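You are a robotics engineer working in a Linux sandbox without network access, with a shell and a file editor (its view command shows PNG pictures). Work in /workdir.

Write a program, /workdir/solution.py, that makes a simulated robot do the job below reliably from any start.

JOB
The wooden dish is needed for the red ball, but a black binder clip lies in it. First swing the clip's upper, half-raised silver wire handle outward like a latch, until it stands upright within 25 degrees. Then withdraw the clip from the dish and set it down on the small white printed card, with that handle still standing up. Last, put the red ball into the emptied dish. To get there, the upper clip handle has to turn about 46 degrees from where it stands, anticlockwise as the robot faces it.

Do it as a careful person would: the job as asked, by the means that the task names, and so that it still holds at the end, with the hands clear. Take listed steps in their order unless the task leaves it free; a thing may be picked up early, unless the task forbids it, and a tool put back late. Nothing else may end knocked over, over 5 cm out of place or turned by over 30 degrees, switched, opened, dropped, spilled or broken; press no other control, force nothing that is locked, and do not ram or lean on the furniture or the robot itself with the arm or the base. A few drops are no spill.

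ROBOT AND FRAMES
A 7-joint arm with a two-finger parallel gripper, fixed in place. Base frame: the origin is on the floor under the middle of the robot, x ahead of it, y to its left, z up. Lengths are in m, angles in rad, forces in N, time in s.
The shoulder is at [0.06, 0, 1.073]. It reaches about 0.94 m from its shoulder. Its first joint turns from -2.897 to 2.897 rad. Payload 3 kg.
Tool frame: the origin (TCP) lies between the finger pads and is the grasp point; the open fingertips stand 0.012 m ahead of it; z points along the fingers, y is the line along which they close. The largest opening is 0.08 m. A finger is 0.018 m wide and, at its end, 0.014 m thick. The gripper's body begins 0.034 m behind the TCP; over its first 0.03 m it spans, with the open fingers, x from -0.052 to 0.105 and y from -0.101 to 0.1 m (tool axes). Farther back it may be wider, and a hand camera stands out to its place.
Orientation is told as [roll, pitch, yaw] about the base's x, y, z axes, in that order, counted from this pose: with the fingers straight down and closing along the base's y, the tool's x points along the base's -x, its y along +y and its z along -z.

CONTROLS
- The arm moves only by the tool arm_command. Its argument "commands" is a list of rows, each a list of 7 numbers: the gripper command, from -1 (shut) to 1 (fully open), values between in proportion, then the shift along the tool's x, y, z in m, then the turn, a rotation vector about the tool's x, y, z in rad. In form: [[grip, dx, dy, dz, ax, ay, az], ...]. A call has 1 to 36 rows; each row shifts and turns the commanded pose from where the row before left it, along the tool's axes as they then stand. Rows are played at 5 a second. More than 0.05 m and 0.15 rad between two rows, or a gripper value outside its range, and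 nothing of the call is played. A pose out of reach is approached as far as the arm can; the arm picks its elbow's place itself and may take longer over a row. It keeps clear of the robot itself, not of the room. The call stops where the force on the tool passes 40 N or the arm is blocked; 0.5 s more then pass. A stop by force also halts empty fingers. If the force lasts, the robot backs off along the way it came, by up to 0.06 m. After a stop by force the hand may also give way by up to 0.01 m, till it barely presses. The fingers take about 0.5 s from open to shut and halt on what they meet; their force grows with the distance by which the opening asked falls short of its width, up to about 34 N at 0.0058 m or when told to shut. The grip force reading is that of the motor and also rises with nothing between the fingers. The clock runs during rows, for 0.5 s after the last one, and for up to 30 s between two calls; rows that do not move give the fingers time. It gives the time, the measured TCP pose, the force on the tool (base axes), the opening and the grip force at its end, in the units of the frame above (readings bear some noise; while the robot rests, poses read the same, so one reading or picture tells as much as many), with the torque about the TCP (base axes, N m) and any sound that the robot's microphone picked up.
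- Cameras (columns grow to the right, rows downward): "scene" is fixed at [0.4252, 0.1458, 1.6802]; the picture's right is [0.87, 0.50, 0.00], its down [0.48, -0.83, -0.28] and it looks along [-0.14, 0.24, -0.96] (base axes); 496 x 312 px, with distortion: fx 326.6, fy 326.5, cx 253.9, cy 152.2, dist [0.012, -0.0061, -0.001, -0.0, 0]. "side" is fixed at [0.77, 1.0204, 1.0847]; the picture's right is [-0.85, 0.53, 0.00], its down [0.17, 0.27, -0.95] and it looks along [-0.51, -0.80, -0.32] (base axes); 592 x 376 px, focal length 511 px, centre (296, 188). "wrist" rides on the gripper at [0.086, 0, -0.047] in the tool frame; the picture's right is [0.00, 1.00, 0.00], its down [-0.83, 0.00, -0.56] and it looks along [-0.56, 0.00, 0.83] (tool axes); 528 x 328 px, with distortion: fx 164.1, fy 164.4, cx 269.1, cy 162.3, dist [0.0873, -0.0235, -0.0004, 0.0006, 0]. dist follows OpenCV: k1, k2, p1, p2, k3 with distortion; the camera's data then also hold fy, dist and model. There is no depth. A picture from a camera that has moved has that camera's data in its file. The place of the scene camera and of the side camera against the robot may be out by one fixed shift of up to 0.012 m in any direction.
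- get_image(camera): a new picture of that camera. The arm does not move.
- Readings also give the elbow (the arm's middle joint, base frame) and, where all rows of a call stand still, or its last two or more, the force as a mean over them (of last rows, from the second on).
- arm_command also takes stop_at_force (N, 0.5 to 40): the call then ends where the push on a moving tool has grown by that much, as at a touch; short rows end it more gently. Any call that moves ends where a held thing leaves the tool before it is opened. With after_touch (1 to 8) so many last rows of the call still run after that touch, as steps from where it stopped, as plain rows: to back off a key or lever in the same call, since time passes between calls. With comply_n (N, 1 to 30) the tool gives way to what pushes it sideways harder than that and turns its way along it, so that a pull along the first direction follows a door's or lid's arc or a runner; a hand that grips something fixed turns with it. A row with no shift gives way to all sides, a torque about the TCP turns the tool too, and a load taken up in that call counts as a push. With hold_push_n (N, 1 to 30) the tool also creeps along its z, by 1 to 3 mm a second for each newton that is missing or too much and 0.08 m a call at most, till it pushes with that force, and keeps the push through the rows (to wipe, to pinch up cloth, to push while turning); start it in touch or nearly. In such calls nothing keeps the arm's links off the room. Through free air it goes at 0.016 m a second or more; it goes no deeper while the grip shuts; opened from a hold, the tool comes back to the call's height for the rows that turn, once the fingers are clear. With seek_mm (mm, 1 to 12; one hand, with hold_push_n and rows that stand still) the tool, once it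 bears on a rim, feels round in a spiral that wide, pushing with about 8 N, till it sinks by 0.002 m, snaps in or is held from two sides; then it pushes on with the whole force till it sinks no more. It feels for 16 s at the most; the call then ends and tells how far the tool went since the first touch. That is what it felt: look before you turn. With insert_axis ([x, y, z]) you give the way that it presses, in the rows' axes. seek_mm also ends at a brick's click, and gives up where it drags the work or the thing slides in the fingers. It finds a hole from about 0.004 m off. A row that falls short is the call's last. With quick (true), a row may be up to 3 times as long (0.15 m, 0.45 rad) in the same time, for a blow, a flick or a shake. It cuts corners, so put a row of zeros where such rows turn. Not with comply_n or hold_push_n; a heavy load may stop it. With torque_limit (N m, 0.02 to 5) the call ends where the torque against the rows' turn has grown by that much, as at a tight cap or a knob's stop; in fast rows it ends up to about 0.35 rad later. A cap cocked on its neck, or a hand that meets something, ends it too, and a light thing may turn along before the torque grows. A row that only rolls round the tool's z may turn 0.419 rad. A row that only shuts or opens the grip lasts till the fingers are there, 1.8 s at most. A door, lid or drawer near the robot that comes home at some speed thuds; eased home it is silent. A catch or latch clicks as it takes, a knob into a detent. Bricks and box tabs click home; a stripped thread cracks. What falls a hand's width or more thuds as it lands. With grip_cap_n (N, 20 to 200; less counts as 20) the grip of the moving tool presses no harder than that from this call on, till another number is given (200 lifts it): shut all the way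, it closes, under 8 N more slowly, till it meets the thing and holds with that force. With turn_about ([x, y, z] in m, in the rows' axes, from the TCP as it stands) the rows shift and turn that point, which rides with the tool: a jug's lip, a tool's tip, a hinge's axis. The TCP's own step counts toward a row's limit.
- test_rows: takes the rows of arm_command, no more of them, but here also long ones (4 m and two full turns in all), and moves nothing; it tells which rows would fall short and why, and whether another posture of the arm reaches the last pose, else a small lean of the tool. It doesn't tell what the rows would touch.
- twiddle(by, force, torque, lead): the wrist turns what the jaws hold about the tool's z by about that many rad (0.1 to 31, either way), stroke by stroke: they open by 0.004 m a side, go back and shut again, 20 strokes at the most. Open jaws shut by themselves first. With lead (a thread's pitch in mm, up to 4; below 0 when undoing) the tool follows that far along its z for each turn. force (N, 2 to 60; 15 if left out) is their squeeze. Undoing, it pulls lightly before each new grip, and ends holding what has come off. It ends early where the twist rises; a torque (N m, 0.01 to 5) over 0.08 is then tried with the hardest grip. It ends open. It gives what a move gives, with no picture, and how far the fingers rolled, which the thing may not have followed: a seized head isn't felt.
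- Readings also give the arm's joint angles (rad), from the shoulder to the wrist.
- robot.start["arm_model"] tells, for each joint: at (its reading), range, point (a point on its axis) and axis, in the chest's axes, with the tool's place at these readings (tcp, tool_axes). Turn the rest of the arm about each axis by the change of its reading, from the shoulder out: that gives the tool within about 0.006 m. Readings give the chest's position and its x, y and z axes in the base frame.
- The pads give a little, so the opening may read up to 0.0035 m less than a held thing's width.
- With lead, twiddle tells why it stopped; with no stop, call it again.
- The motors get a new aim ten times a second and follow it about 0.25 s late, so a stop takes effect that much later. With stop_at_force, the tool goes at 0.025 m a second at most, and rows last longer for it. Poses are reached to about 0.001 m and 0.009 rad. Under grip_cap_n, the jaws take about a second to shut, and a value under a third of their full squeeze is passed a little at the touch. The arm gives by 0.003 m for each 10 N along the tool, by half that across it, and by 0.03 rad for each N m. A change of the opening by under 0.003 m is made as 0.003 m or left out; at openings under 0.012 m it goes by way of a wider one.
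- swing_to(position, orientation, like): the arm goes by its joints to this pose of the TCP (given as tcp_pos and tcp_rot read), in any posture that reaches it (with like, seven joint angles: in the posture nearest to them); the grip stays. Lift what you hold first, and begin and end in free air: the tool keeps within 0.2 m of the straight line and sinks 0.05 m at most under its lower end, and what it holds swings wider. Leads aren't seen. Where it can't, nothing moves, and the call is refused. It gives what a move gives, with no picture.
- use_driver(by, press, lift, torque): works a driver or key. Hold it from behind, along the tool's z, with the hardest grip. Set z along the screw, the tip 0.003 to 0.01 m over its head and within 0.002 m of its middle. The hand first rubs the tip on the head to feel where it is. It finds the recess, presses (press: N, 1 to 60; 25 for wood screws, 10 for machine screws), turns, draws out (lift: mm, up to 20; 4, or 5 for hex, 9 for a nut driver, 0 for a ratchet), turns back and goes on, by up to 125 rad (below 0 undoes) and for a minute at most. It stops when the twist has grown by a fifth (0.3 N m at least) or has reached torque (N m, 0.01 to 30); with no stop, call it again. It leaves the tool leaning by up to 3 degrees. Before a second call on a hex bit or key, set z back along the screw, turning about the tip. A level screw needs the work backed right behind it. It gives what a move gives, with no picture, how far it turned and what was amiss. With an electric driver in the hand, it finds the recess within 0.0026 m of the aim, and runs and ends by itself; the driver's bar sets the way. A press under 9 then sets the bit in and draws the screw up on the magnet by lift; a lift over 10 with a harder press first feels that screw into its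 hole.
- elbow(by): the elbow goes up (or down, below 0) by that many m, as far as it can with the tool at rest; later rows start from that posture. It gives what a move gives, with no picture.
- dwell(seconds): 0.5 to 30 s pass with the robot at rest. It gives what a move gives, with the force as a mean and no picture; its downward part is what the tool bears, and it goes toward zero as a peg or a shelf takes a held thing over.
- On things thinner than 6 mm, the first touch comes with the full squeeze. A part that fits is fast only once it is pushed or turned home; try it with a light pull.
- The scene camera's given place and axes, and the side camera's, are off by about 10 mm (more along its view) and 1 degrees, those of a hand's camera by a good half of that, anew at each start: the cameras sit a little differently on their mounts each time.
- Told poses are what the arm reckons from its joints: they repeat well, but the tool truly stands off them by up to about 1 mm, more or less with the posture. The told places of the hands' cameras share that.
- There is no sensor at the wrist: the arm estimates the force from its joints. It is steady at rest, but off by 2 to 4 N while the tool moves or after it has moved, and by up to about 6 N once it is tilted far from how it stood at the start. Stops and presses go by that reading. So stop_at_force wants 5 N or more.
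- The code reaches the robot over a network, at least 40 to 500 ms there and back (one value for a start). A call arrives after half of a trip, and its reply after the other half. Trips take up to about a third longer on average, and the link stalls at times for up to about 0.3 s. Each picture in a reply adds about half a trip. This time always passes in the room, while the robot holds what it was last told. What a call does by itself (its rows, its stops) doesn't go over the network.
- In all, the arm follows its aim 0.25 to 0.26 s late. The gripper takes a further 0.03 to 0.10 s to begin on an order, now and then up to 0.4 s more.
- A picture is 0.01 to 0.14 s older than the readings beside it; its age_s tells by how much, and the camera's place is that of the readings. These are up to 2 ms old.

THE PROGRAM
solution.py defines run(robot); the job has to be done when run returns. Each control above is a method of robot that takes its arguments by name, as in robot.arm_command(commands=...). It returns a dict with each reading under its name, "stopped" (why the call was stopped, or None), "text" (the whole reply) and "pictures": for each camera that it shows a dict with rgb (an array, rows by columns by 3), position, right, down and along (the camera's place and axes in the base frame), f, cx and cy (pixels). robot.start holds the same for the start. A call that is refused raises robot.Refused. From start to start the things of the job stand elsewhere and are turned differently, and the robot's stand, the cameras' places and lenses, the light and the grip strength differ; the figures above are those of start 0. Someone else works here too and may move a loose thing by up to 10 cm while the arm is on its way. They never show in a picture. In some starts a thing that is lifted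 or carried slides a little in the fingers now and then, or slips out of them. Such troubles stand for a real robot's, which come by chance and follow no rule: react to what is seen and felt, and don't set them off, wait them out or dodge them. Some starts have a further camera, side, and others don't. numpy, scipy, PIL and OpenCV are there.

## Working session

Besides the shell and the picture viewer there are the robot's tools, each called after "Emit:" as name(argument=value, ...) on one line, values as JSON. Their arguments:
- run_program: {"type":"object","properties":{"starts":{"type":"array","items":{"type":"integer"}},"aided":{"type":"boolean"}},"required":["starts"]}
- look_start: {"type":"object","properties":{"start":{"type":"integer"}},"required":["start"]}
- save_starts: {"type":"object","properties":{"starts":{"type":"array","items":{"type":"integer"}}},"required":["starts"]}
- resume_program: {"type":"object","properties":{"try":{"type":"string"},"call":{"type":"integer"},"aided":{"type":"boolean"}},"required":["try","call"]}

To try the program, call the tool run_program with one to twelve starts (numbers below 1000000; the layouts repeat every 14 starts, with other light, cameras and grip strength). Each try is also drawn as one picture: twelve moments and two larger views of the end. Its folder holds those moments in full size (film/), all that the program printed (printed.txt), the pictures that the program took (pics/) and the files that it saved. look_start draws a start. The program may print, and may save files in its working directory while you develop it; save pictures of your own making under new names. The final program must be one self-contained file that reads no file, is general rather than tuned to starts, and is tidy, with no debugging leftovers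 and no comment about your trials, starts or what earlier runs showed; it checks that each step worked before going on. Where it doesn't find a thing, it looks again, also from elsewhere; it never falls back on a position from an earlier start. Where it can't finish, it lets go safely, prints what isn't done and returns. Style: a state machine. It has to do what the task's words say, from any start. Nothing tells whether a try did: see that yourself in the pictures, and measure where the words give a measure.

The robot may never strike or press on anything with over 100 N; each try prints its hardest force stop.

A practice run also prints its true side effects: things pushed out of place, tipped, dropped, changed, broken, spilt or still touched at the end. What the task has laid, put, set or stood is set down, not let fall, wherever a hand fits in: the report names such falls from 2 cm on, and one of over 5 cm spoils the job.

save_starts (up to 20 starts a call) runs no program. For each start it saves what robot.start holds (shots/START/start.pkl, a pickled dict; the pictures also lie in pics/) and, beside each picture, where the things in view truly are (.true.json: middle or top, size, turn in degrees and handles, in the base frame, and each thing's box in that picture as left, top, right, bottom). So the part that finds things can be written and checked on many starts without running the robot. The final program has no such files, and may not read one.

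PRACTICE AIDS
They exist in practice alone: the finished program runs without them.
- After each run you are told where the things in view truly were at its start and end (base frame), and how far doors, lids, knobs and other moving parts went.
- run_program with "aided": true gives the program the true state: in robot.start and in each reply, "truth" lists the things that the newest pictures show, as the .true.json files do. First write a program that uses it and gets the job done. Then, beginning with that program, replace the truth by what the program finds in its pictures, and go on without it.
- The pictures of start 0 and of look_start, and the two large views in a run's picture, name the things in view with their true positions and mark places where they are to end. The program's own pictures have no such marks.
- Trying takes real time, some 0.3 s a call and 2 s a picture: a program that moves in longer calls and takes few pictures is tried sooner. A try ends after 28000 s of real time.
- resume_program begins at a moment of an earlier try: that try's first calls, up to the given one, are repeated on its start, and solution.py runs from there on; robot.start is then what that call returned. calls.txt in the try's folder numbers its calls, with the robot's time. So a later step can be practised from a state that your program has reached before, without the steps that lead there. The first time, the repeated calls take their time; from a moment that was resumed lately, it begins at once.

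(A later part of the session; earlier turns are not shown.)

View /workdir/pics/m_scene.png

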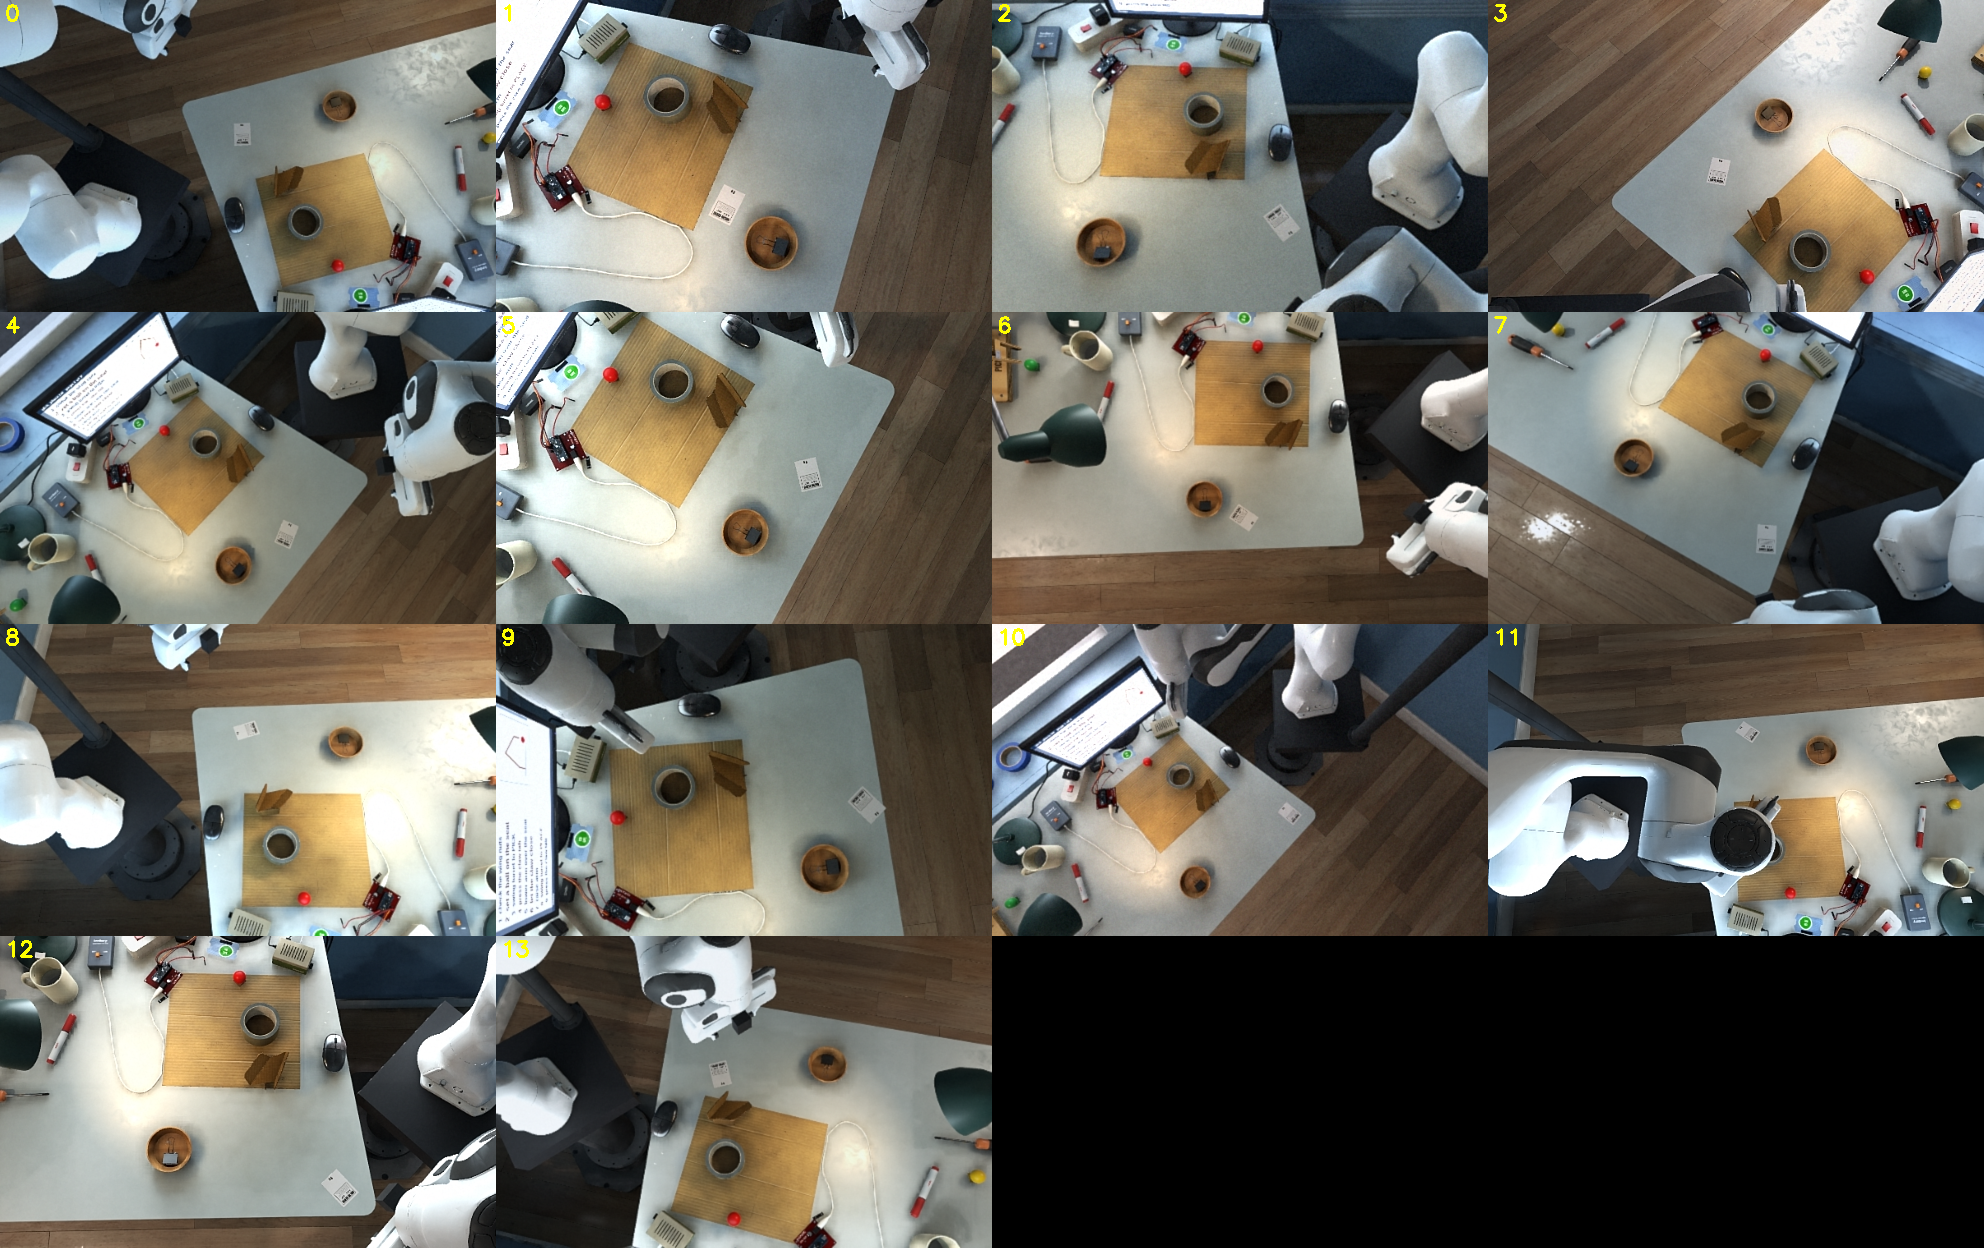

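View /workdir/pics/m_side.png

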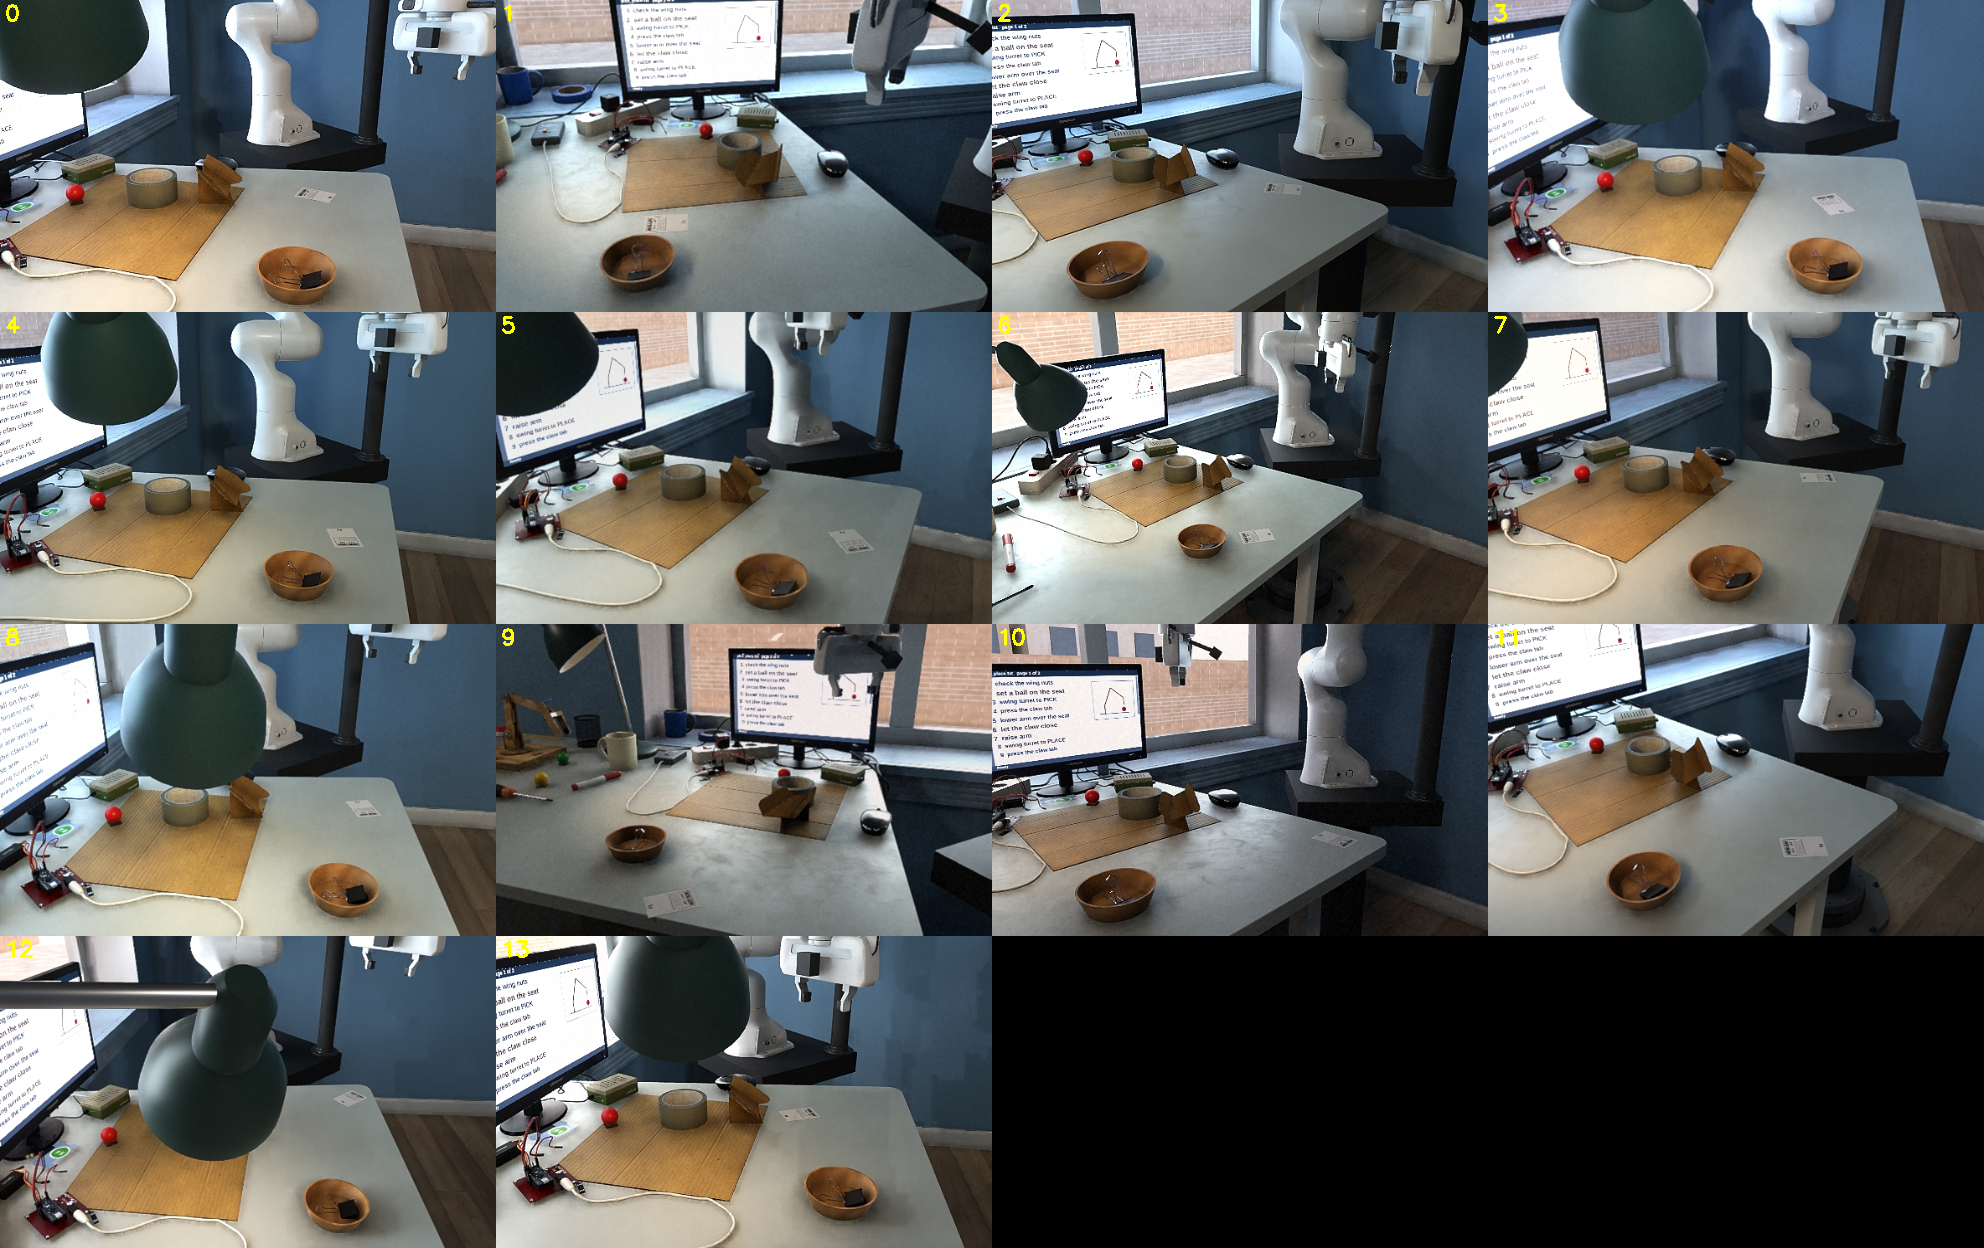

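```bash
cd /workdir; python3 -c "
import json,pickle,numpy as np
for s in range(14):
    t=json.load(open(f'shots/{s}/pics/000_scene.true.json'))['things']
    d=pickle.load(open(f'shots/{s}/start.pkl','rb'))
    print('==',s,d['tcp_pos'],d['tcp_rot'],d['chest position'],d['joint angles'], d['arm_model']['point'][0])
    for x in t:
        print('   ',{k:v for k,v in x.items() if k not in('moves','shut_open','tilt')})
    print('   ',{c:np.round(p['position'],2).tolist() for c,p in d['pictures'].items()}, {c:p['f'] for c,p in d['pictures'].items()})
"
```

```text
== 0 [0.0098, 0.4866, 0.9904] [0.0, 0.0, 0.0] [0.0002, 0.0, 1.073] [1.208, -0.075, 0.464, 2.374, 0.044, 0.836, 1.641] [0.06, 0.0, 0.0]
    {'name': 'upper clip handle', 'centre': [0.462, 0.627, 0.771], 'handles': [[0.471, 0.618, 0.786]], 'axis': [-0.71, -0.71, 0.0], 'pivot': [0.454, 0.635, 0.757], 'now': 44.3}
    {'name': 'binder clip', 'centre': [0.445, 0.644, 0.76], 'size': [0.032, 0.024, 0.013], 'yaw': -135.0, 'foot_top_z': [0.754, 0.767]}
    {'name': 'white card', 'centre': [0.24, 0.412, 0.75], 'size': [0.05, 0.072, 0.0], 'yaw': -149.0, 'foot_top_z': [0.75, 0.75], 'box': [234, 123, 251, 146]}
    {'name': 'red ball', 'centre': [0.652, 0.205, 0.773], 'size': [0.033, 0.033, 0.033], 'yaw': -135.0, 'foot_top_z': [0.756, 0.79], 'box': [331, 260, 344, 272]}
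    {'name': 'wooden dish', 'top': [0.46, 0.629, 0.754], 'size': [0.056, 0.056], 'yaw': -135.0}
    {'scene': [0.43, 0.15, 1.68], 'wrist': [-0.08, 0.49, 1.04], 'side': [0.77, 1.02, 1.08]} {'scene': 326.6, 'wrist': 164.1, 'side': 510.9}
== 1 [0.2392, 0.4619, 1.0231] [0.0, 0.0, 0.0] [0.0, 0.0001, 1.073] [1.173, -0.098, 0.026, 2.314, 0.003, 0.925, 1.199] [0.06, 0.0, 0.0]
    {'name': 'upper clip handle', 'centre': [0.497, 0.662, 0.771], 'handles': [[0.506, 0.654, 0.786]], 'axis': [-0.71, -0.71, 0.0], 'pivot': [0.489, 0.67, 0.757], 'now': 44.3, 'box': [267, 237, 280, 248]}
    {'name': 'binder clip', 'centre': [0.481, 0.679, 0.76], 'size': [0.032, 0.024, 0.013], 'yaw': -135.0, 'foot_top_z': [0.754, 0.767]}
    {'name': 'white card', 'centre': [0.541, 0.555, 0.75], 'size': [0.05, 0.072, 0.0], 'yaw': -52.0, 'foot_top_z': [0.75, 0.75], 'box': [212, 184, 250, 226]}
    {'name': 'red ball', 'centre': [0.687, 0.24, 0.773], 'size': [0.033, 0.033, 0.033], 'yaw': -135.0, 'foot_top_z': [0.756, 0.79], 'box': [99, 94, 115, 109]}
    {'name': 'wooden dish', 'top': [0.495, 0.665, 0.754], 'size': [0.056, 0.056], 'yaw': -135.0}
    {'name': 'cardboard chute', 'centre': [0.459, 0.381, 0.792], 'size': [0.105, 0.088, 0.078], 'yaw': -135.0, 'foot_top_z': [0.753, 0.831], 'box': [210, 75, 252, 134]}
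    {'name': 'computer mouse', 'centre': [0.379, 0.223, 0.766], 'size': [0.056, 0.1, 0.033], 'yaw': -143.0, 'foot_top_z': [0.75, 0.783], 'box': [213, 27, 255, 55]}
    {'name': 'left mouse button', 'centre': [0.404, 0.212, 0.774], 'axis': [0.0, 0.0, -1.0], 'now': -0.0, 'box': [212, 31, 231, 47]}
    {'name': 'right mouse button', 'centre': [0.383, 0.196, 0.774], 'axis': [0.0, 0.0, -1.0], 'now': -0.0, 'box': [214, 24, 237, 35]}
    {'name': 'binder clip jaw', 'centre': [0.481, 0.679, 0.761], 'axis': [-0.71, -0.71, 0.0], 'pivot': [0.472, 0.687, 0.766], 'now': -0.0, 'box': [276, 237, 292, 256]}
    {'name': 'wooden dish', 'centre': [0.495, 0.665, 0.765], 'size': [0.104, 0.104, 0.029], 'yaw': -135.0, 'foot_top_z': [0.75, 0.779], 'box': [248, 216, 301, 270]}
    {'name': 'lower clip handle', 'centre': [0.502, 0.657, 0.755], 'axis': [0.71, 0.71, 0.0], 'pivot': [0.489, 0.67, 0.755], 'now': 0.0, 'box': [260, 235, 274, 246]}
    {'name': 'duct tape roll', 'centre': [0.557, 0.3, 0.777], 'size': [0.096, 0.096, 0.048], 'yaw': -135.0, 'foot_top_z': [0.753, 0.801], 'box': [147, 74, 196, 124]}
    {'scene': [0.53, 0.68, 1.62], 'wrist': [0.15, 0.46, 1.07], 'side': [0.12, 0.99, 1.17]} {'scene': 424.7, 'wrist': 164.1, 'side': 516.5}
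== 2 [0.0108, 0.4456, 0.9924] [0.0, 0.0, 0.002] [0.0002, -0.0001, 1.0728] [0.956, -0.248, 0.721, 2.499, 0.22, 0.843, 1.515] [0.06, 0.0, 0.0]
    {'name': 'upper clip handle', 'centre': [0.427, 0.591, 0.771], 'handles': [[0.435, 0.583, 0.786]], 'axis': [-0.71, -0.71, 0.0], 'pivot': [0.419, 0.6, 0.757], 'now': 44.3, 'box': [104, 233, 115, 247]}
    {'name': 'binder clip', 'centre': [0.41, 0.608, 0.76], 'size': [0.032, 0.024, 0.013], 'yaw': -135.0, 'foot_top_z': [0.754, 0.767], 'box': [101, 247, 119, 259]}
    {'name': 'white card', 'centre': [0.177, 0.29, 0.75], 'size': [0.05, 0.072, 0.0], 'yaw': -100.0, 'foot_top_z': [0.75, 0.75], 'box': [271, 204, 308, 242]}
    {'name': 'red ball', 'centre': [0.616, 0.17, 0.773], 'size': [0.033, 0.033, 0.033], 'yaw': -135.0, 'foot_top_z': [0.756, 0.79], 'box': [187, 62, 200, 75]}
    {'name': 'wooden dish', 'top': [0.424, 0.594, 0.754], 'size': [0.056, 0.056], 'yaw': -135.0}
    {'scene': [0.09, 0.52, 1.67], 'wrist': [-0.07, 0.45, 1.04], 'side': [0.24, 1.09, 1.09]} {'scene': 424.7, 'wrist': 164.1, 'side': 509.1}
== 3 [0.472, 0.1123, 1.0375] [0.0, 0.0, 0.0] [0.0002, -0.0, 1.0728] [0.264, -0.323, 0.003, 2.51, 0.002, 0.955, 0.265] [0.06, 0.0, 0.0]
    {'name': 'upper clip handle', 'centre': [0.497, 0.662, 0.771], 'handles': [[0.506, 0.654, 0.786]], 'axis': [-0.71, -0.71, 0.0], 'pivot': [0.489, 0.67, 0.757], 'now': 44.3}
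    {'name': 'binder clip', 'centre': [0.481, 0.679, 0.76], 'size': [0.032, 0.024, 0.013], 'yaw': -135.0, 'foot_top_z': [0.754, 0.767]}
    {'name': 'white card', 'centre': [0.342, 0.515, 0.75], 'size': [0.05, 0.072, 0.0], 'yaw': 168.0, 'foot_top_z': [0.75, 0.75], 'box': [219, 157, 242, 186]}
    {'name': 'red ball', 'centre': [0.687, 0.24, 0.773], 'size': [0.033, 0.033, 0.033], 'yaw': -135.0, 'foot_top_z': [0.756, 0.79], 'box': [371, 270, 387, 284]}
    {'name': 'wooden dish', 'top': [0.495, 0.665, 0.754], 'size': [0.056, 0.056], 'yaw': -135.0}
    {'name': 'monitor power button', 'centre': [0.64, 0.053, 0.834], 'axis': [0.66, -0.75, 0.03], 'now': -0.0}
    {'name': 'left mouse button', 'centre': [0.404, 0.212, 0.774], 'axis': [0.0, 0.0, -1.0], 'now': -0.0, 'box': [252, 282, 263, 303]}
    {'name': 'mouse wheel', 'centre': [0.394, 0.202, 0.773], 'axis': [-0.79, -0.61, 0.0], 'pivot': [0.394, 0.202, 0.773], 'now': 0.0}
    {'name': 'right mouse button', 'centre': [0.383, 0.196, 0.774], 'axis': [0.0, 0.0, -1.0], 'now': -0.0}
    {'name': 'mouse receiver plug', 'centre': [0.583, 0.089, 0.767], 'size': [0.014, 0.007, 0.02], 'yaw': -67.0, 'foot_top_z': [0.764, 0.77]}
    {'name': 'beige computer lid', 'centre': [0.631, 0.098, 0.781], 'size': [0.095, 0.06, 0.01], 'yaw': -157.0, 'foot_top_z': [0.776, 0.787]}
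    {'name': 'monitor screen', 'centre': [0.766, 0.145, 0.95], 'handles': [[0.776, 0.17, 1.07]], 'axis': [0.75, 0.66, -0.01], 'pivot': [0.805, 0.135, 0.936], 'now': -0.0, 'box': [429, 243, 511, 313]}
    {'name': 'computer mouse', 'centre': [0.379, 0.223, 0.766], 'size': [0.056, 0.1, 0.033], 'yaw': -143.0, 'foot_top_z': [0.75, 0.783], 'box': [229, 267, 256, 285]}
    {'name': 'green mini computer', 'centre': [0.631, 0.098, 0.763], 'size': [0.095, 0.06, 0.026], 'yaw': -157.0, 'foot_top_z': [0.75, 0.776]}
    {'name': 'duct tape roll', 'centre': [0.557, 0.3, 0.777], 'size': [0.096, 0.096, 0.048], 'yaw': -135.0, 'foot_top_z': [0.753, 0.801], 'box': [299, 229, 343, 274]}
    {'name': 'computer power plug', 'centre': [0.683, 0.107, 0.766], 'size': [0.01, 0.01, 0.02], 'yaw': -67.0, 'foot_top_z': [0.76, 0.772]}
    {'scene': [0.42, 0.18, 1.68], 'wrist': [0.39, 0.11, 1.09], 'side': [0.86, 1.03, 1.14]} {'scene': 376.7, 'wrist': 164.1, 'side': 516.5}
== 4 [0.0404, 0.4035, 1.0321] [0.0, 0.0, 0.0] [-0.0001, 0.0, 1.0728] [1.138, -0.435, 0.468, 2.58, 0.234, 0.969, 1.435] [0.06, 0.0, 0.0]
    {'name': 'upper clip handle', 'centre': [0.427, 0.591, 0.771], 'handles': [[0.435, 0.583, 0.786]], 'axis': [-0.71, -0.71, 0.0], 'pivot': [0.419, 0.6, 0.757], 'now': 44.3}
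    {'name': 'binder clip', 'centre': [0.41, 0.608, 0.76], 'size': [0.032, 0.024, 0.013], 'yaw': -135.0, 'foot_top_z': [0.754, 0.767]}
    {'name': 'white card', 'centre': [0.262, 0.519, 0.75], 'size': [0.05, 0.072, 0.0], 'yaw': -28.0, 'foot_top_z': [0.75, 0.75], 'box': [274, 208, 298, 237]}
    {'name': 'red ball', 'centre': [0.616, 0.17, 0.773], 'size': [0.033, 0.033, 0.033], 'yaw': -135.0, 'foot_top_z': [0.756, 0.79], 'box': [159, 113, 170, 123]}
    {'name': 'wooden dish', 'top': [0.424, 0.594, 0.754], 'size': [0.056, 0.056], 'yaw': -135.0}
    {'name': 'cardboard chute', 'centre': [0.388, 0.31, 0.792], 'size': [0.105, 0.088, 0.078], 'yaw': -135.0, 'foot_top_z': [0.753, 0.831], 'box': [225, 131, 254, 171]}
    {'scene': [0.34, 0.52, 1.7], 'wrist': [-0.05, 0.4, 1.08], 'side': [0.78, 1.03, 1.11]} {'scene': 315.1, 'wrist': 164.1, 'side': 516.5}
== 5 [0.1813, 0.3661, 1.054] [0.0, 0.0, 0.0] [0.0001, 0.0001, 1.0729] [1.225, -0.48, 0.024, 2.602, 0.014, 1.021, 1.239] [0.06, 0.0, 0.0]
    {'name': 'upper clip handle', 'centre': [0.391, 0.698, 0.771], 'handles': [[0.4, 0.689, 0.786]], 'axis': [-0.71, -0.71, 0.0], 'pivot': [0.383, 0.706, 0.757], 'now': 44.3}
    {'name': 'binder clip', 'centre': [0.374, 0.714, 0.76], 'size': [0.032, 0.024, 0.013], 'yaw': -135.0, 'foot_top_z': [0.754, 0.767]}
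    {'name': 'white card', 'centre': [0.211, 0.617, 0.75], 'size': [0.05, 0.072, 0.0], 'yaw': -3.0, 'foot_top_z': [0.75, 0.75], 'box': [298, 145, 327, 180]}
    {'name': 'red ball', 'centre': [0.581, 0.276, 0.773], 'size': [0.033, 0.033, 0.033], 'yaw': -135.0, 'foot_top_z': [0.756, 0.79], 'box': [107, 55, 122, 70]}
    {'name': 'wooden dish', 'top': [0.389, 0.7, 0.754], 'size': [0.056, 0.056], 'yaw': -135.0}
    {'name': 'cardboard chute', 'centre': [0.353, 0.416, 0.792], 'size': [0.105, 0.088, 0.078], 'yaw': -135.0, 'foot_top_z': [0.753, 0.831], 'box': [210, 60, 251, 116]}
    {'name': 'computer mouse', 'centre': [0.272, 0.258, 0.766], 'size': [0.056, 0.1, 0.033], 'yaw': -143.0, 'foot_top_z': [0.75, 0.783], 'box': [226, 7, 264, 37]}
    {'name': 'right mouse button', 'centre': [0.277, 0.231, 0.774], 'axis': [0.0, 0.0, -1.0], 'now': -0.0, 'box': [227, 3, 249, 16]}
    {'name': 'left mouse button', 'centre': [0.297, 0.247, 0.774], 'axis': [0.0, 0.0, -1.0], 'now': -0.0, 'box': [224, 8, 242, 27]}
    {'name': 'duct tape roll', 'centre': [0.451, 0.335, 0.777], 'size': [0.096, 0.096, 0.048], 'yaw': -135.0, 'foot_top_z': [0.753, 0.801], 'box': [154, 47, 200, 95]}
    {'name': 'cardboard sheet', 'centre': [0.499, 0.382, 0.751], 'size': [0.337, 0.306, 0.003], 'yaw': -137.0, 'foot_top_z': [0.75, 0.753], 'box': [74, 3, 259, 196]}
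    {'scene': [0.37, 0.59, 1.66], 'wrist': [0.09, 0.37, 1.1], 'side': [0.57, 1.15, 1.12]} {'scene': 402.3, 'wrist': 164.1, 'side': 493.7}
== 6 [0.0414, 0.3957, 1.0367] [0.0, -0.002, 0.0] [0.0001, 0.0, 1.0731] [1.183, -0.461, 0.422, 2.595, 0.22, 0.983, 1.443] [0.06, 0.0, 0.0]
    {'name': 'upper clip handle', 'centre': [0.391, 0.698, 0.771], 'handles': [[0.4, 0.689, 0.786]], 'axis': [-0.71, -0.71, 0.0], 'pivot': [0.383, 0.706, 0.757], 'now': 44.3}
    {'name': 'white card', 'centre': [0.266, 0.664, 0.75], 'size': [0.05, 0.072, 0.0], 'yaw': -81.0, 'foot_top_z': [0.75, 0.75], 'box': [237, 192, 266, 219]}
    {'name': 'red ball', 'centre': [0.581, 0.276, 0.773], 'size': [0.033, 0.033, 0.033], 'yaw': -135.0, 'foot_top_z': [0.756, 0.79], 'box': [260, 28, 271, 40]}
    {'name': 'wooden dish', 'top': [0.389, 0.7, 0.754], 'size': [0.056, 0.056], 'yaw': -135.0}
    {'name': 'computer mouse', 'centre': [0.272, 0.258, 0.766], 'size': [0.056, 0.1, 0.033], 'yaw': -143.0, 'foot_top_z': [0.75, 0.783], 'box': [336, 87, 357, 122]}
    {'name': 'right mouse button', 'centre': [0.277, 0.231, 0.774], 'axis': [0.0, 0.0, -1.0], 'now': -0.0, 'box': [348, 87, 357, 103]}
    {'name': 'left mouse button', 'centre': [0.297, 0.247, 0.774], 'axis': [0.0, 0.0, -1.0], 'now': -0.0, 'box': [338, 87, 348, 102]}
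    {'name': 'cardboard chute', 'centre': [0.353, 0.416, 0.792], 'size': [0.105, 0.088, 0.078], 'yaw': -135.0, 'foot_top_z': [0.753, 0.831], 'box': [272, 107, 311, 139]}
    {'scene': [0.4, 0.57, 1.68], 'wrist': [-0.05, 0.39, 1.08], 'side': [0.37, 1.49, 1.27]} {'scene': 320.0, 'wrist': 164.1, 'side': 516.5}
== 7 [0.0103, 0.4127, 0.9748] [0.0, 0.0, 0.002] [0.0, 0.0, 1.0731] [0.935, -0.344, 0.771, 2.613, 0.33, 0.808, 1.443] [0.06, 0.0, 0.0]
    {'name': 'upper clip handle', 'centre': [0.462, 0.627, 0.771], 'handles': [[0.471, 0.618, 0.786]], 'axis': [-0.71, -0.71, 0.0], 'pivot': [0.454, 0.635, 0.757], 'now': 44.3}
    {'name': 'binder clip', 'centre': [0.445, 0.644, 0.76], 'size': [0.032, 0.024, 0.013], 'yaw': -135.0, 'foot_top_z': [0.754, 0.767]}
    {'name': 'white card', 'centre': [0.159, 0.354, 0.75], 'size': [0.05, 0.072, 0.0], 'yaw': 70.0, 'foot_top_z': [0.75, 0.75], 'box': [268, 212, 289, 242]}
    {'name': 'red ball', 'centre': [0.652, 0.205, 0.773], 'size': [0.033, 0.033, 0.033], 'yaw': -135.0, 'foot_top_z': [0.756, 0.79], 'box': [272, 37, 283, 49]}
    {'name': 'wooden dish', 'top': [0.46, 0.629, 0.754], 'size': [0.056, 0.056], 'yaw': -135.0}
    {'scene': [0.13, 0.43, 1.72], 'wrist': [-0.08, 0.41, 1.02], 'side': [0.59, 1.08, 1.12]} {'scene': 372.1, 'wrist': 164.1, 'side': 486.2}
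== 8 [0.0779, 0.4557, 1.0603] [0.0, 0.0, 0.0] [0.0001, -0.0001, 1.0731] [1.175, -0.278, 0.342, 2.386, 0.108, 1.021, 1.447] [0.06, 0.0, 0.0]
    {'name': 'upper clip handle', 'centre': [0.427, 0.662, 0.771], 'handles': [[0.435, 0.654, 0.786]], 'axis': [-0.71, -0.71, 0.0], 'pivot': [0.419, 0.67, 0.757], 'now': 44.3}
    {'name': 'binder clip', 'centre': [0.41, 0.679, 0.76], 'size': [0.032, 0.024, 0.013], 'yaw': -135.0, 'foot_top_z': [0.754, 0.767]}
    {'name': 'white card', 'centre': [0.168, 0.501, 0.75], 'size': [0.05, 0.072, 0.0], 'yaw': -28.0, 'foot_top_z': [0.75, 0.75], 'box': [233, 96, 260, 116]}
    {'name': 'red ball', 'centre': [0.616, 0.24, 0.773], 'size': [0.033, 0.033, 0.033], 'yaw': -135.0, 'foot_top_z': [0.756, 0.79], 'box': [297, 268, 311, 282]}
    {'name': 'wooden dish', 'top': [0.424, 0.665, 0.754], 'size': [0.056, 0.056], 'yaw': -135.0}
    {'name': 'cardboard chute', 'centre': [0.388, 0.381, 0.792], 'size': [0.105, 0.088, 0.078], 'yaw': -135.0, 'foot_top_z': [0.753, 0.831], 'box': [256, 160, 292, 192]}
    {'name': 'computer mouse', 'centre': [0.308, 0.223, 0.766], 'size': [0.056, 0.1, 0.033], 'yaw': -143.0, 'foot_top_z': [0.75, 0.783], 'box': [203, 181, 224, 216]}
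    {'scene': [0.56, 0.14, 1.67], 'wrist': [-0.01, 0.45, 1.11], 'side': [0.83, 0.97, 1.17]} {'scene': 335.3, 'wrist': 164.1, 'side': 492.7}
== 9 [0.4122, 0.2156, 1.0034] [-0.002, -0.002, 0.005] [0.0002, 0.0001, 1.0731] [0.545, -0.314, 0.005, 2.599, -0.002, 0.857, 0.545] [0.06, 0.0, 0.0]
    {'name': 'upper clip handle', 'centre': [0.391, 0.698, 0.771], 'handles': [[0.4, 0.689, 0.786]], 'axis': [-0.71, -0.71, 0.0], 'pivot': [0.383, 0.706, 0.757], 'now': 44.3}
    {'name': 'white card', 'centre': [0.217, 0.695, 0.75], 'size': [0.05, 0.072, 0.0], 'yaw': 174.0, 'foot_top_z': [0.75, 0.75], 'box': [352, 162, 390, 200]}
    {'name': 'red ball', 'centre': [0.581, 0.276, 0.773], 'size': [0.033, 0.033, 0.033], 'yaw': -135.0, 'foot_top_z': [0.756, 0.79], 'box': [113, 186, 129, 201]}
    {'name': 'wooden dish', 'top': [0.389, 0.7, 0.754], 'size': [0.056, 0.056], 'yaw': -135.0}
    {'name': 'monitor power button', 'centre': [0.534, 0.088, 0.834], 'axis': [0.66, -0.75, 0.03], 'now': -0.0, 'box': [57, 116, 61, 125]}
    {'name': 'monitor screen', 'centre': [0.66, 0.18, 0.95], 'handles': [[0.67, 0.205, 1.07]], 'axis': [0.75, 0.66, -0.01], 'pivot': [0.699, 0.171, 0.936], 'now': -0.0, 'box': [-3, 69, 63, 313]}
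    {'name': 'left mouse button', 'centre': [0.297, 0.247, 0.774], 'axis': [0.0, 0.0, -1.0], 'now': -0.0, 'box': [182, 80, 201, 93]}
    {'name': 'duct tape roll', 'centre': [0.451, 0.335, 0.777], 'size': [0.096, 0.096, 0.048], 'yaw': -135.0, 'foot_top_z': [0.753, 0.801], 'box': [155, 141, 202, 186]}
    {'name': 'mouse receiver plug', 'centre': [0.477, 0.124, 0.767], 'size': [0.014, 0.007, 0.02], 'yaw': -67.0, 'foot_top_z': [0.764, 0.77], 'box': [97, 111, 105, 116]}
    {'name': 'beige computer lid', 'centre': [0.525, 0.134, 0.781], 'size': [0.095, 0.06, 0.01], 'yaw': -157.0, 'foot_top_z': [0.776, 0.787], 'box': [68, 110, 108, 158]}
    {'name': 'mouse wheel', 'centre': [0.288, 0.238, 0.773], 'axis': [-0.79, -0.61, 0.0], 'pivot': [0.288, 0.238, 0.773], 'now': 0.0}
    {'name': 'right mouse button', 'centre': [0.277, 0.231, 0.774], 'axis': [0.0, 0.0, -1.0], 'now': -0.0, 'box': [182, 69, 201, 82]}
    {'name': 'green mini computer', 'centre': [0.525, 0.134, 0.763], 'size': [0.095, 0.06, 0.026], 'yaw': -157.0, 'foot_top_z': [0.75, 0.776], 'box': [76, 118, 111, 159]}
    {'name': 'computer mouse', 'centre': [0.272, 0.258, 0.766], 'size': [0.056, 0.1, 0.033], 'yaw': -143.0, 'foot_top_z': [0.75, 0.783], 'box': [182, 69, 225, 94]}
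    {'name': 'cardboard chute', 'centre': [0.353, 0.416, 0.792], 'size': [0.105, 0.088, 0.078], 'yaw': -135.0, 'foot_top_z': [0.753, 0.831], 'box': [212, 126, 254, 174]}
    {'name': 'computer power plug', 'centre': [0.577, 0.143, 0.766], 'size': [0.01, 0.01, 0.02], 'yaw': -67.0, 'foot_top_z': [0.76, 0.772], 'box': [76, 154, 81, 160]}
    {'scene': [0.4, 0.53, 1.69], 'wrist': [0.33, 0.22, 1.05], 'side': [-0.29, 0.85, 1.11]} {'scene': 424.7, 'wrist': 164.1, 'side': 516.5}
== 10 [0.4584, 0.1487, 1.0356] [0.0, 0.0, 0.002] [-0.0001, -0.0001, 1.0731] [0.339, -0.326, 0.017, 2.517, 0.007, 0.949, 0.351] [0.06, 0.0, 0.0]
    {'name': 'upper clip handle', 'centre': [0.462, 0.698, 0.771], 'handles': [[0.47, 0.689, 0.786]], 'axis': [-0.71, -0.71, 0.0], 'pivot': [0.454, 0.706, 0.757], 'now': 44.3}
    {'name': 'white card', 'centre': [0.124, 0.472, 0.75], 'size': [0.05, 0.072, 0.0], 'yaw': 49.0, 'foot_top_z': [0.75, 0.75], 'box': [286, 178, 310, 201]}
    {'name': 'red ball', 'centre': [0.652, 0.276, 0.773], 'size': [0.033, 0.033, 0.033], 'yaw': -135.0, 'foot_top_z': [0.756, 0.79], 'box': [150, 133, 160, 142]}
    {'name': 'wooden dish', 'top': [0.459, 0.7, 0.754], 'size': [0.056, 0.056], 'yaw': -135.0}
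    {'name': 'monitor power button', 'centre': [0.605, 0.088, 0.834], 'axis': [0.66, -0.75, 0.03], 'now': -0.0}
    {'name': 'mouse receiver plug', 'centre': [0.548, 0.124, 0.767], 'size': [0.014, 0.007, 0.02], 'yaw': -67.0, 'foot_top_z': [0.764, 0.77]}
    {'name': 'monitor screen', 'centre': [0.731, 0.18, 0.95], 'handles': [[0.741, 0.205, 1.07]], 'axis': [0.75, 0.66, -0.01], 'pivot': [0.769, 0.171, 0.936], 'now': -0.0, 'box': [25, 31, 174, 147]}
    {'name': 'beige computer lid', 'centre': [0.595, 0.134, 0.781], 'size': [0.095, 0.06, 0.01], 'yaw': -157.0, 'foot_top_z': [0.776, 0.787], 'box': [158, 91, 187, 113]}
    {'name': 'left mouse button', 'centre': [0.368, 0.247, 0.774], 'axis': [0.0, 0.0, -1.0], 'now': -0.0, 'box': [227, 123, 237, 136]}
    {'name': 'mouse wheel', 'centre': [0.359, 0.238, 0.773], 'axis': [-0.79, -0.61, 0.0], 'pivot': [0.359, 0.238, 0.773], 'now': 0.0}
    {'name': 'right mouse button', 'centre': [0.348, 0.231, 0.774], 'axis': [0.0, 0.0, -1.0], 'now': -0.0, 'box': [230, 122, 243, 131]}
    {'name': 'green mini computer', 'centre': [0.595, 0.134, 0.763], 'size': [0.095, 0.06, 0.026], 'yaw': -157.0, 'foot_top_z': [0.75, 0.776], 'box': [163, 95, 188, 116]}
    {'name': 'computer mouse', 'centre': [0.343, 0.259, 0.766], 'size': [0.056, 0.1, 0.033], 'yaw': -143.0, 'foot_top_z': [0.75, 0.783], 'box': [231, 128, 248, 145]}
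    {'name': 'duct tape roll', 'centre': [0.522, 0.335, 0.777], 'size': [0.096, 0.096, 0.048], 'yaw': -135.0, 'foot_top_z': [0.753, 0.801], 'box': [174, 138, 203, 167]}
    {'name': 'video lead', 'centre': [0.676, 0.063, 0.772], 'corners': [[0.662, -0.021, 0.752], [0.715, 0.142, 0.818], [0.64, 0.104, 0.766], [0.64, -0.016, 0.752]], 'top_z': 0.858}
    {'name': 'card reader lead', 'centre': [0.651, 0.028, 0.763], 'corners': [[0.698, -0.035, 0.755], [0.608, 0.094, 0.766], [0.608, 0.094, 0.766], [0.698, -0.035, 0.755]], 'top_z': 0.766}
    {'scene': [0.28, 0.57, 1.73], 'wrist': [0.37, 0.15, 1.08], 'side': [0.29, 1.19, 1.04]} {'scene': 267.0, 'wrist': 164.1, 'side': 487.1}
== 11 [0.4125, 0.2556, 1.0738] [0.0, 0.0, 0.0] [-0.0, -0.0001, 1.0729] [0.592, -0.34, 0.033, 2.426, 0.012, 1.054, 0.618] [0.06, 0.0, 0.0]
    {'name': 'upper clip handle', 'centre': [0.427, 0.662, 0.771], 'handles': [[0.435, 0.654, 0.786]], 'axis': [-0.71, -0.71, 0.0], 'pivot': [0.418, 0.67, 0.757], 'now': 44.3}
    {'name': 'binder clip', 'centre': [0.41, 0.679, 0.76], 'size': [0.032, 0.024, 0.013], 'yaw': -135.0, 'foot_top_z': [0.754, 0.767]}
    {'name': 'white card', 'centre': [0.185, 0.567, 0.75], 'size': [0.05, 0.072, 0.0], 'yaw': -86.0, 'foot_top_z': [0.75, 0.75], 'box': [247, 97, 272, 119]}
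    {'name': 'red ball', 'centre': [0.616, 0.24, 0.773], 'size': [0.033, 0.033, 0.033], 'yaw': -135.0, 'foot_top_z': [0.756, 0.79], 'box': [297, 263, 308, 275]}
    {'name': 'wooden dish', 'top': [0.424, 0.665, 0.754], 'size': [0.056, 0.056], 'yaw': -135.0}
    {'name': 'cardboard chute', 'centre': [0.388, 0.381, 0.792], 'size': [0.105, 0.088, 0.078], 'yaw': -135.0, 'foot_top_z': [0.753, 0.831], 'box': [260, 170, 289, 185]}
    {'name': 'duct tape roll', 'centre': [0.487, 0.3, 0.777], 'size': [0.096, 0.096, 0.048], 'yaw': -135.0, 'foot_top_z': [0.753, 0.801], 'box': [279, 210, 297, 242]}
    {'name': 'left mouse button', 'centre': [0.333, 0.212, 0.774], 'axis': [0.0, 0.0, -1.0], 'now': -0.0}
    {'name': 'mouse wheel', 'centre': [0.324, 0.202, 0.773], 'axis': [-0.79, -0.61, 0.0], 'pivot': [0.324, 0.202, 0.773], 'now': 0.0}
    {'name': 'right mouse button', 'centre': [0.312, 0.196, 0.774], 'axis': [0.0, 0.0, -1.0], 'now': -0.0}
    {'name': 'monitor screen', 'centre': [0.696, 0.145, 0.95], 'handles': [[0.705, 0.17, 1.07]], 'axis': [0.75, 0.66, -0.01], 'pivot': [0.734, 0.136, 0.936], 'now': -0.0}
    {'name': 'computer mouse', 'centre': [0.308, 0.223, 0.766], 'size': [0.056, 0.1, 0.033], 'yaw': -143.0, 'foot_top_z': [0.75, 0.783]}
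    {'name': 'monitor power button', 'centre': [0.569, 0.053, 0.834], 'axis': [0.66, -0.75, 0.03], 'now': -0.0}
    {'name': 'cardboard sheet', 'centre': [0.534, 0.346, 0.751], 'size': [0.337, 0.306, 0.003], 'yaw': -137.0, 'foot_top_z': [0.75, 0.753], 'box': [246, 173, 358, 278]}
    {'name': 'beige computer lid', 'centre': [0.56, 0.098, 0.781], 'size': [0.095, 0.06, 0.01], 'yaw': -157.0, 'foot_top_z': [0.776, 0.787], 'box': [239, 281, 276, 313]}
    {'name': 'mouse receiver plug', 'centre': [0.513, 0.089, 0.767], 'size': [0.014, 0.007, 0.02], 'yaw': -67.0, 'foot_top_z': [0.764, 0.77]}
    {'scene': [0.41, 0.25, 1.67], 'wrist': [0.33, 0.26, 1.12], 'side': [0.29, 1.11, 1.2]} {'scene': 283.1, 'wrist': 164.1, 'side': 516.5}
== 12 [-0.0017, 0.4364, 1.0698] [0.0, 0.0, 0.0] [-0.0, 0.0002, 1.0731] [0.855, -0.461, 0.791, 2.403, 0.363, 1.101, 1.421] [0.06, 0.0, 0.0]
    {'name': 'upper clip handle', 'centre': [0.391, 0.627, 0.771], 'handles': [[0.4, 0.618, 0.786]], 'axis': [-0.71, -0.71, 0.0], 'pivot': [0.383, 0.635, 0.757], 'now': 44.3}
    {'name': 'binder clip', 'centre': [0.375, 0.644, 0.76], 'size': [0.032, 0.024, 0.013], 'yaw': -135.0, 'foot_top_z': [0.754, 0.767]}
    {'name': 'white card', 'centre': [0.047, 0.419, 0.75], 'size': [0.05, 0.072, 0.0], 'yaw': 87.0, 'foot_top_z': [0.75, 0.75], 'box': [321, 233, 358, 271]}
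    {'name': 'red ball', 'centre': [0.581, 0.205, 0.773], 'size': [0.033, 0.033, 0.033], 'yaw': -135.0, 'foot_top_z': [0.756, 0.79], 'box': [233, 35, 246, 48]}
    {'name': 'wooden dish', 'top': [0.389, 0.629, 0.754], 'size': [0.056, 0.056], 'yaw': -135.0}
    {'scene': [0.18, 0.56, 1.7], 'wrist': [-0.09, 0.44, 1.12], 'side': [0.8, 0.88, 1.23]} {'scene': 409.5, 'wrist': 164.1, 'side': 460.7}
== 13 [0.2483, 0.501, 1.0002] [0.0, 0.0, 0.0] [0.0001, 0.0002, 1.073] [1.19, 0.045, 0.021, 2.206, 0.0, 0.888, 1.213] [0.06, 0.0, 0.0]
    {'name': 'upper clip handle', 'centre': [0.391, 0.698, 0.771], 'handles': [[0.4, 0.689, 0.786]], 'axis': [-0.71, -0.71, 0.0], 'pivot': [0.383, 0.706, 0.757], 'now': 44.3}
    {'name': 'binder clip', 'centre': [0.374, 0.714, 0.76], 'size': [0.032, 0.024, 0.013], 'yaw': -135.0, 'foot_top_z': [0.754, 0.767]}
    {'name': 'white card', 'centre': [0.241, 0.448, 0.75], 'size': [0.05, 0.072, 0.0], 'yaw': 70.0, 'foot_top_z': [0.75, 0.75], 'box': [213, 124, 236, 152]}
    {'name': 'red ball', 'centre': [0.581, 0.276, 0.773], 'size': [0.033, 0.033, 0.033], 'yaw': -135.0, 'foot_top_z': [0.756, 0.79], 'box': [231, 276, 245, 290]}
    {'name': 'wooden dish', 'top': [0.389, 0.7, 0.754], 'size': [0.056, 0.056], 'yaw': -135.0}
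    {'name': 'cardboard chute', 'centre': [0.353, 0.416, 0.792], 'size': [0.105, 0.088, 0.078], 'yaw': -135.0, 'foot_top_z': [0.753, 0.831], 'box': [210, 155, 256, 189]}
    {'name': 'computer mouse', 'centre': [0.272, 0.258, 0.766], 'size': [0.056, 0.1, 0.033], 'yaw': -143.0, 'foot_top_z': [0.75, 0.783], 'box': [158, 164, 182, 200]}
    {'name': 'wooden dish', 'centre': [0.389, 0.7, 0.765], 'size': [0.104, 0.104, 0.029], 'yaw': -135.0, 'foot_top_z': [0.75, 0.779], 'box': [312, 110, 351, 146]}
    {'name': 'left mouse button', 'centre': [0.297, 0.247, 0.774], 'axis': [0.0, 0.0, -1.0], 'now': -0.0, 'box': [161, 183, 177, 201]}
    {'name': 'duct tape roll', 'centre': [0.451, 0.335, 0.777], 'size': [0.096, 0.096, 0.048], 'yaw': -135.0, 'foot_top_z': [0.753, 0.801], 'box': [210, 202, 249, 244]}
    {'name': 'binder clip jaw', 'centre': [0.375, 0.714, 0.761], 'axis': [-0.71, -0.71, 0.0], 'pivot': [0.366, 0.723, 0.766], 'now': -0.0, 'box': [324, 118, 338, 129]}
    {'name': 'lower clip handle', 'centre': [0.396, 0.693, 0.755], 'axis': [0.71, 0.71, 0.0], 'pivot': [0.383, 0.706, 0.755], 'now': 0.0}
    {'name': 'mouse wheel', 'centre': [0.288, 0.238, 0.773], 'axis': [-0.79, -0.61, 0.0], 'pivot': [0.288, 0.238, 0.773], 'now': 0.0}
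    {'name': 'right mouse button', 'centre': [0.277, 0.231, 0.774], 'axis': [0.0, 0.0, -1.0], 'now': -0.0, 'box': [155, 180, 166, 201]}
    {'name': 'cardboard sheet', 'centre': [0.499, 0.382, 0.751], 'size': [0.337, 0.306, 0.003], 'yaw': -137.0, 'foot_top_z': [0.75, 0.753], 'box': [174, 160, 332, 308]}
    {'scene': [0.6, 0.33, 1.7], 'wrist': [0.16, 0.5, 1.05], 'side': [0.79, 1.04, 1.14]} {'scene': 371.2, 'wrist': 164.1, 'side': 516.5}
```

```bash
cd /workdir; cat > tools.py <<'EOF'
import pickle, json, numpy as np, cv2
def load(s):
    d=pickle.load(open(f'/workdir/shots/{s}/start.pkl','rb'))
    T={}
    for c in d['pictures']:
        for t in json.load(open(f'/workdir/shots/{s}/pics/000_{c}.true.json'))['things']:
            key=t['name']+('_top' if 'top' in t else '')
            T[key]=t
    return d,T
def proj(p,P):
    P=np.atleast_2d(P)-np.asarray(p['position'])
    x=P@np.asarray(p['right']);y=P@np.asarray(p['down']);z=P@np.asarray(p['along'])
    x=x/z;y=y/z
    if 'dist' in p:
        k1,k2,p1,p2,k3=p['dist'];r2=x*x+y*y
        k=1+k1*r2+k2*r2**2+k3*r2**3
        x,y=x*k+2*p1*x*y+p2*(r2+2*x*x), y*k+p1*(r2+2*y*y)+2*p2*x*y
    return np.stack([p['f']*x+p['cx'],p.get('fy',p['f'])*y+p['cy']],-1)
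EOF
python3 -c "
from tools import *
ims=[]
for s in [0,1,2,3,5,7,8,10,11,12,13,4]:
    d,T=load(s); p=d['pictures']['side']
    u,v=proj(p,np.array(T['wooden dish_top']['top'])+[0,0,0.012])[0].astype(int)
    im=cv2.copyMakeBorder(p['rgb'],100,100,100,100,0)[v+100-45:v+100+45,u+100-60:u+100+60,::-1]
    ims.append(cv2.resize(im,None,fx=4,fy=4,interpolation=cv2.INTER_CUBIC))
cv2.imwrite('pics/z.png',np.vstack([np.hstack(ims[i*4:i*4+4]) for i in range(3)]))
names={}
for s in range(14):
    d,T=load(s)
    o=np.array(T['wooden dish_top']['top'])*[1,1,0]
    for k,t in T.items():
        if k not in names:
            names[k]=1
            c=np.array(t.get('centre',t.get('top')))-o
            print(k,np.round(c,3),t.get('size'),t.get('yaw'),t.get('foot_top_z'))
"
```

```text
upper clip handle [ 0.002 -0.002  0.771] None None None
binder clip [-0.015  0.015  0.76 ] [0.032, 0.024, 0.013] -135.0 [0.754, 0.767]
white card [-0.22  -0.217  0.75 ] [0.05, 0.072, 0.0] -149.0 [0.75, 0.75]
red ball [ 0.192 -0.424  0.773] [0.033, 0.033, 0.033] -135.0 [0.756, 0.79]
wooden dish_top [0.    0.    0.754] [0.056, 0.056] -135.0 None
cardboard chute [-0.036 -0.284  0.792] [0.105, 0.088, 0.078] -135.0 [0.753, 0.831]
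computer mouse [-0.116 -0.442  0.766] [0.056, 0.1, 0.033] -143.0 [0.75, 0.783]
left mouse button [-0.091 -0.453  0.774] None None None
right mouse button [-0.112 -0.469  0.774] None None None
binder clip jaw [-0.014  0.014  0.761] None None None
wooden dish [0.    0.    0.765] [0.104, 0.104, 0.029] -135.0 [0.75, 0.779]
lower clip handle [ 0.007 -0.008  0.755] None None None
duct tape roll [ 0.062 -0.365  0.777] [0.096, 0.096, 0.048] -135.0 [0.753, 0.801]
monitor power button [ 0.145 -0.612  0.834] None None None
mouse wheel [-0.101 -0.463  0.773] None None None
mouse receiver plug [ 0.088 -0.576  0.767] [0.014, 0.007, 0.02] -67.0 [0.764, 0.77]
beige computer lid [ 0.136 -0.567  0.781] [0.095, 0.06, 0.01] -157.0 [0.776, 0.787]
monitor screen [ 0.271 -0.52   0.95 ] None None None
green mini computer [ 0.136 -0.567  0.763] [0.095, 0.06, 0.026] -157.0 [0.75, 0.776]
computer power plug [ 0.188 -0.558  0.766] [0.01, 0.01, 0.02] -67.0 [0.76, 0.772]
cardboard sheet [ 0.11  -0.318  0.751] [0.337, 0.306, 0.003] -137.0 [0.75, 0.753]
video lead [ 0.217 -0.637  0.772] None None None
card reader lead [ 0.192 -0.672  0.763] None None None
```

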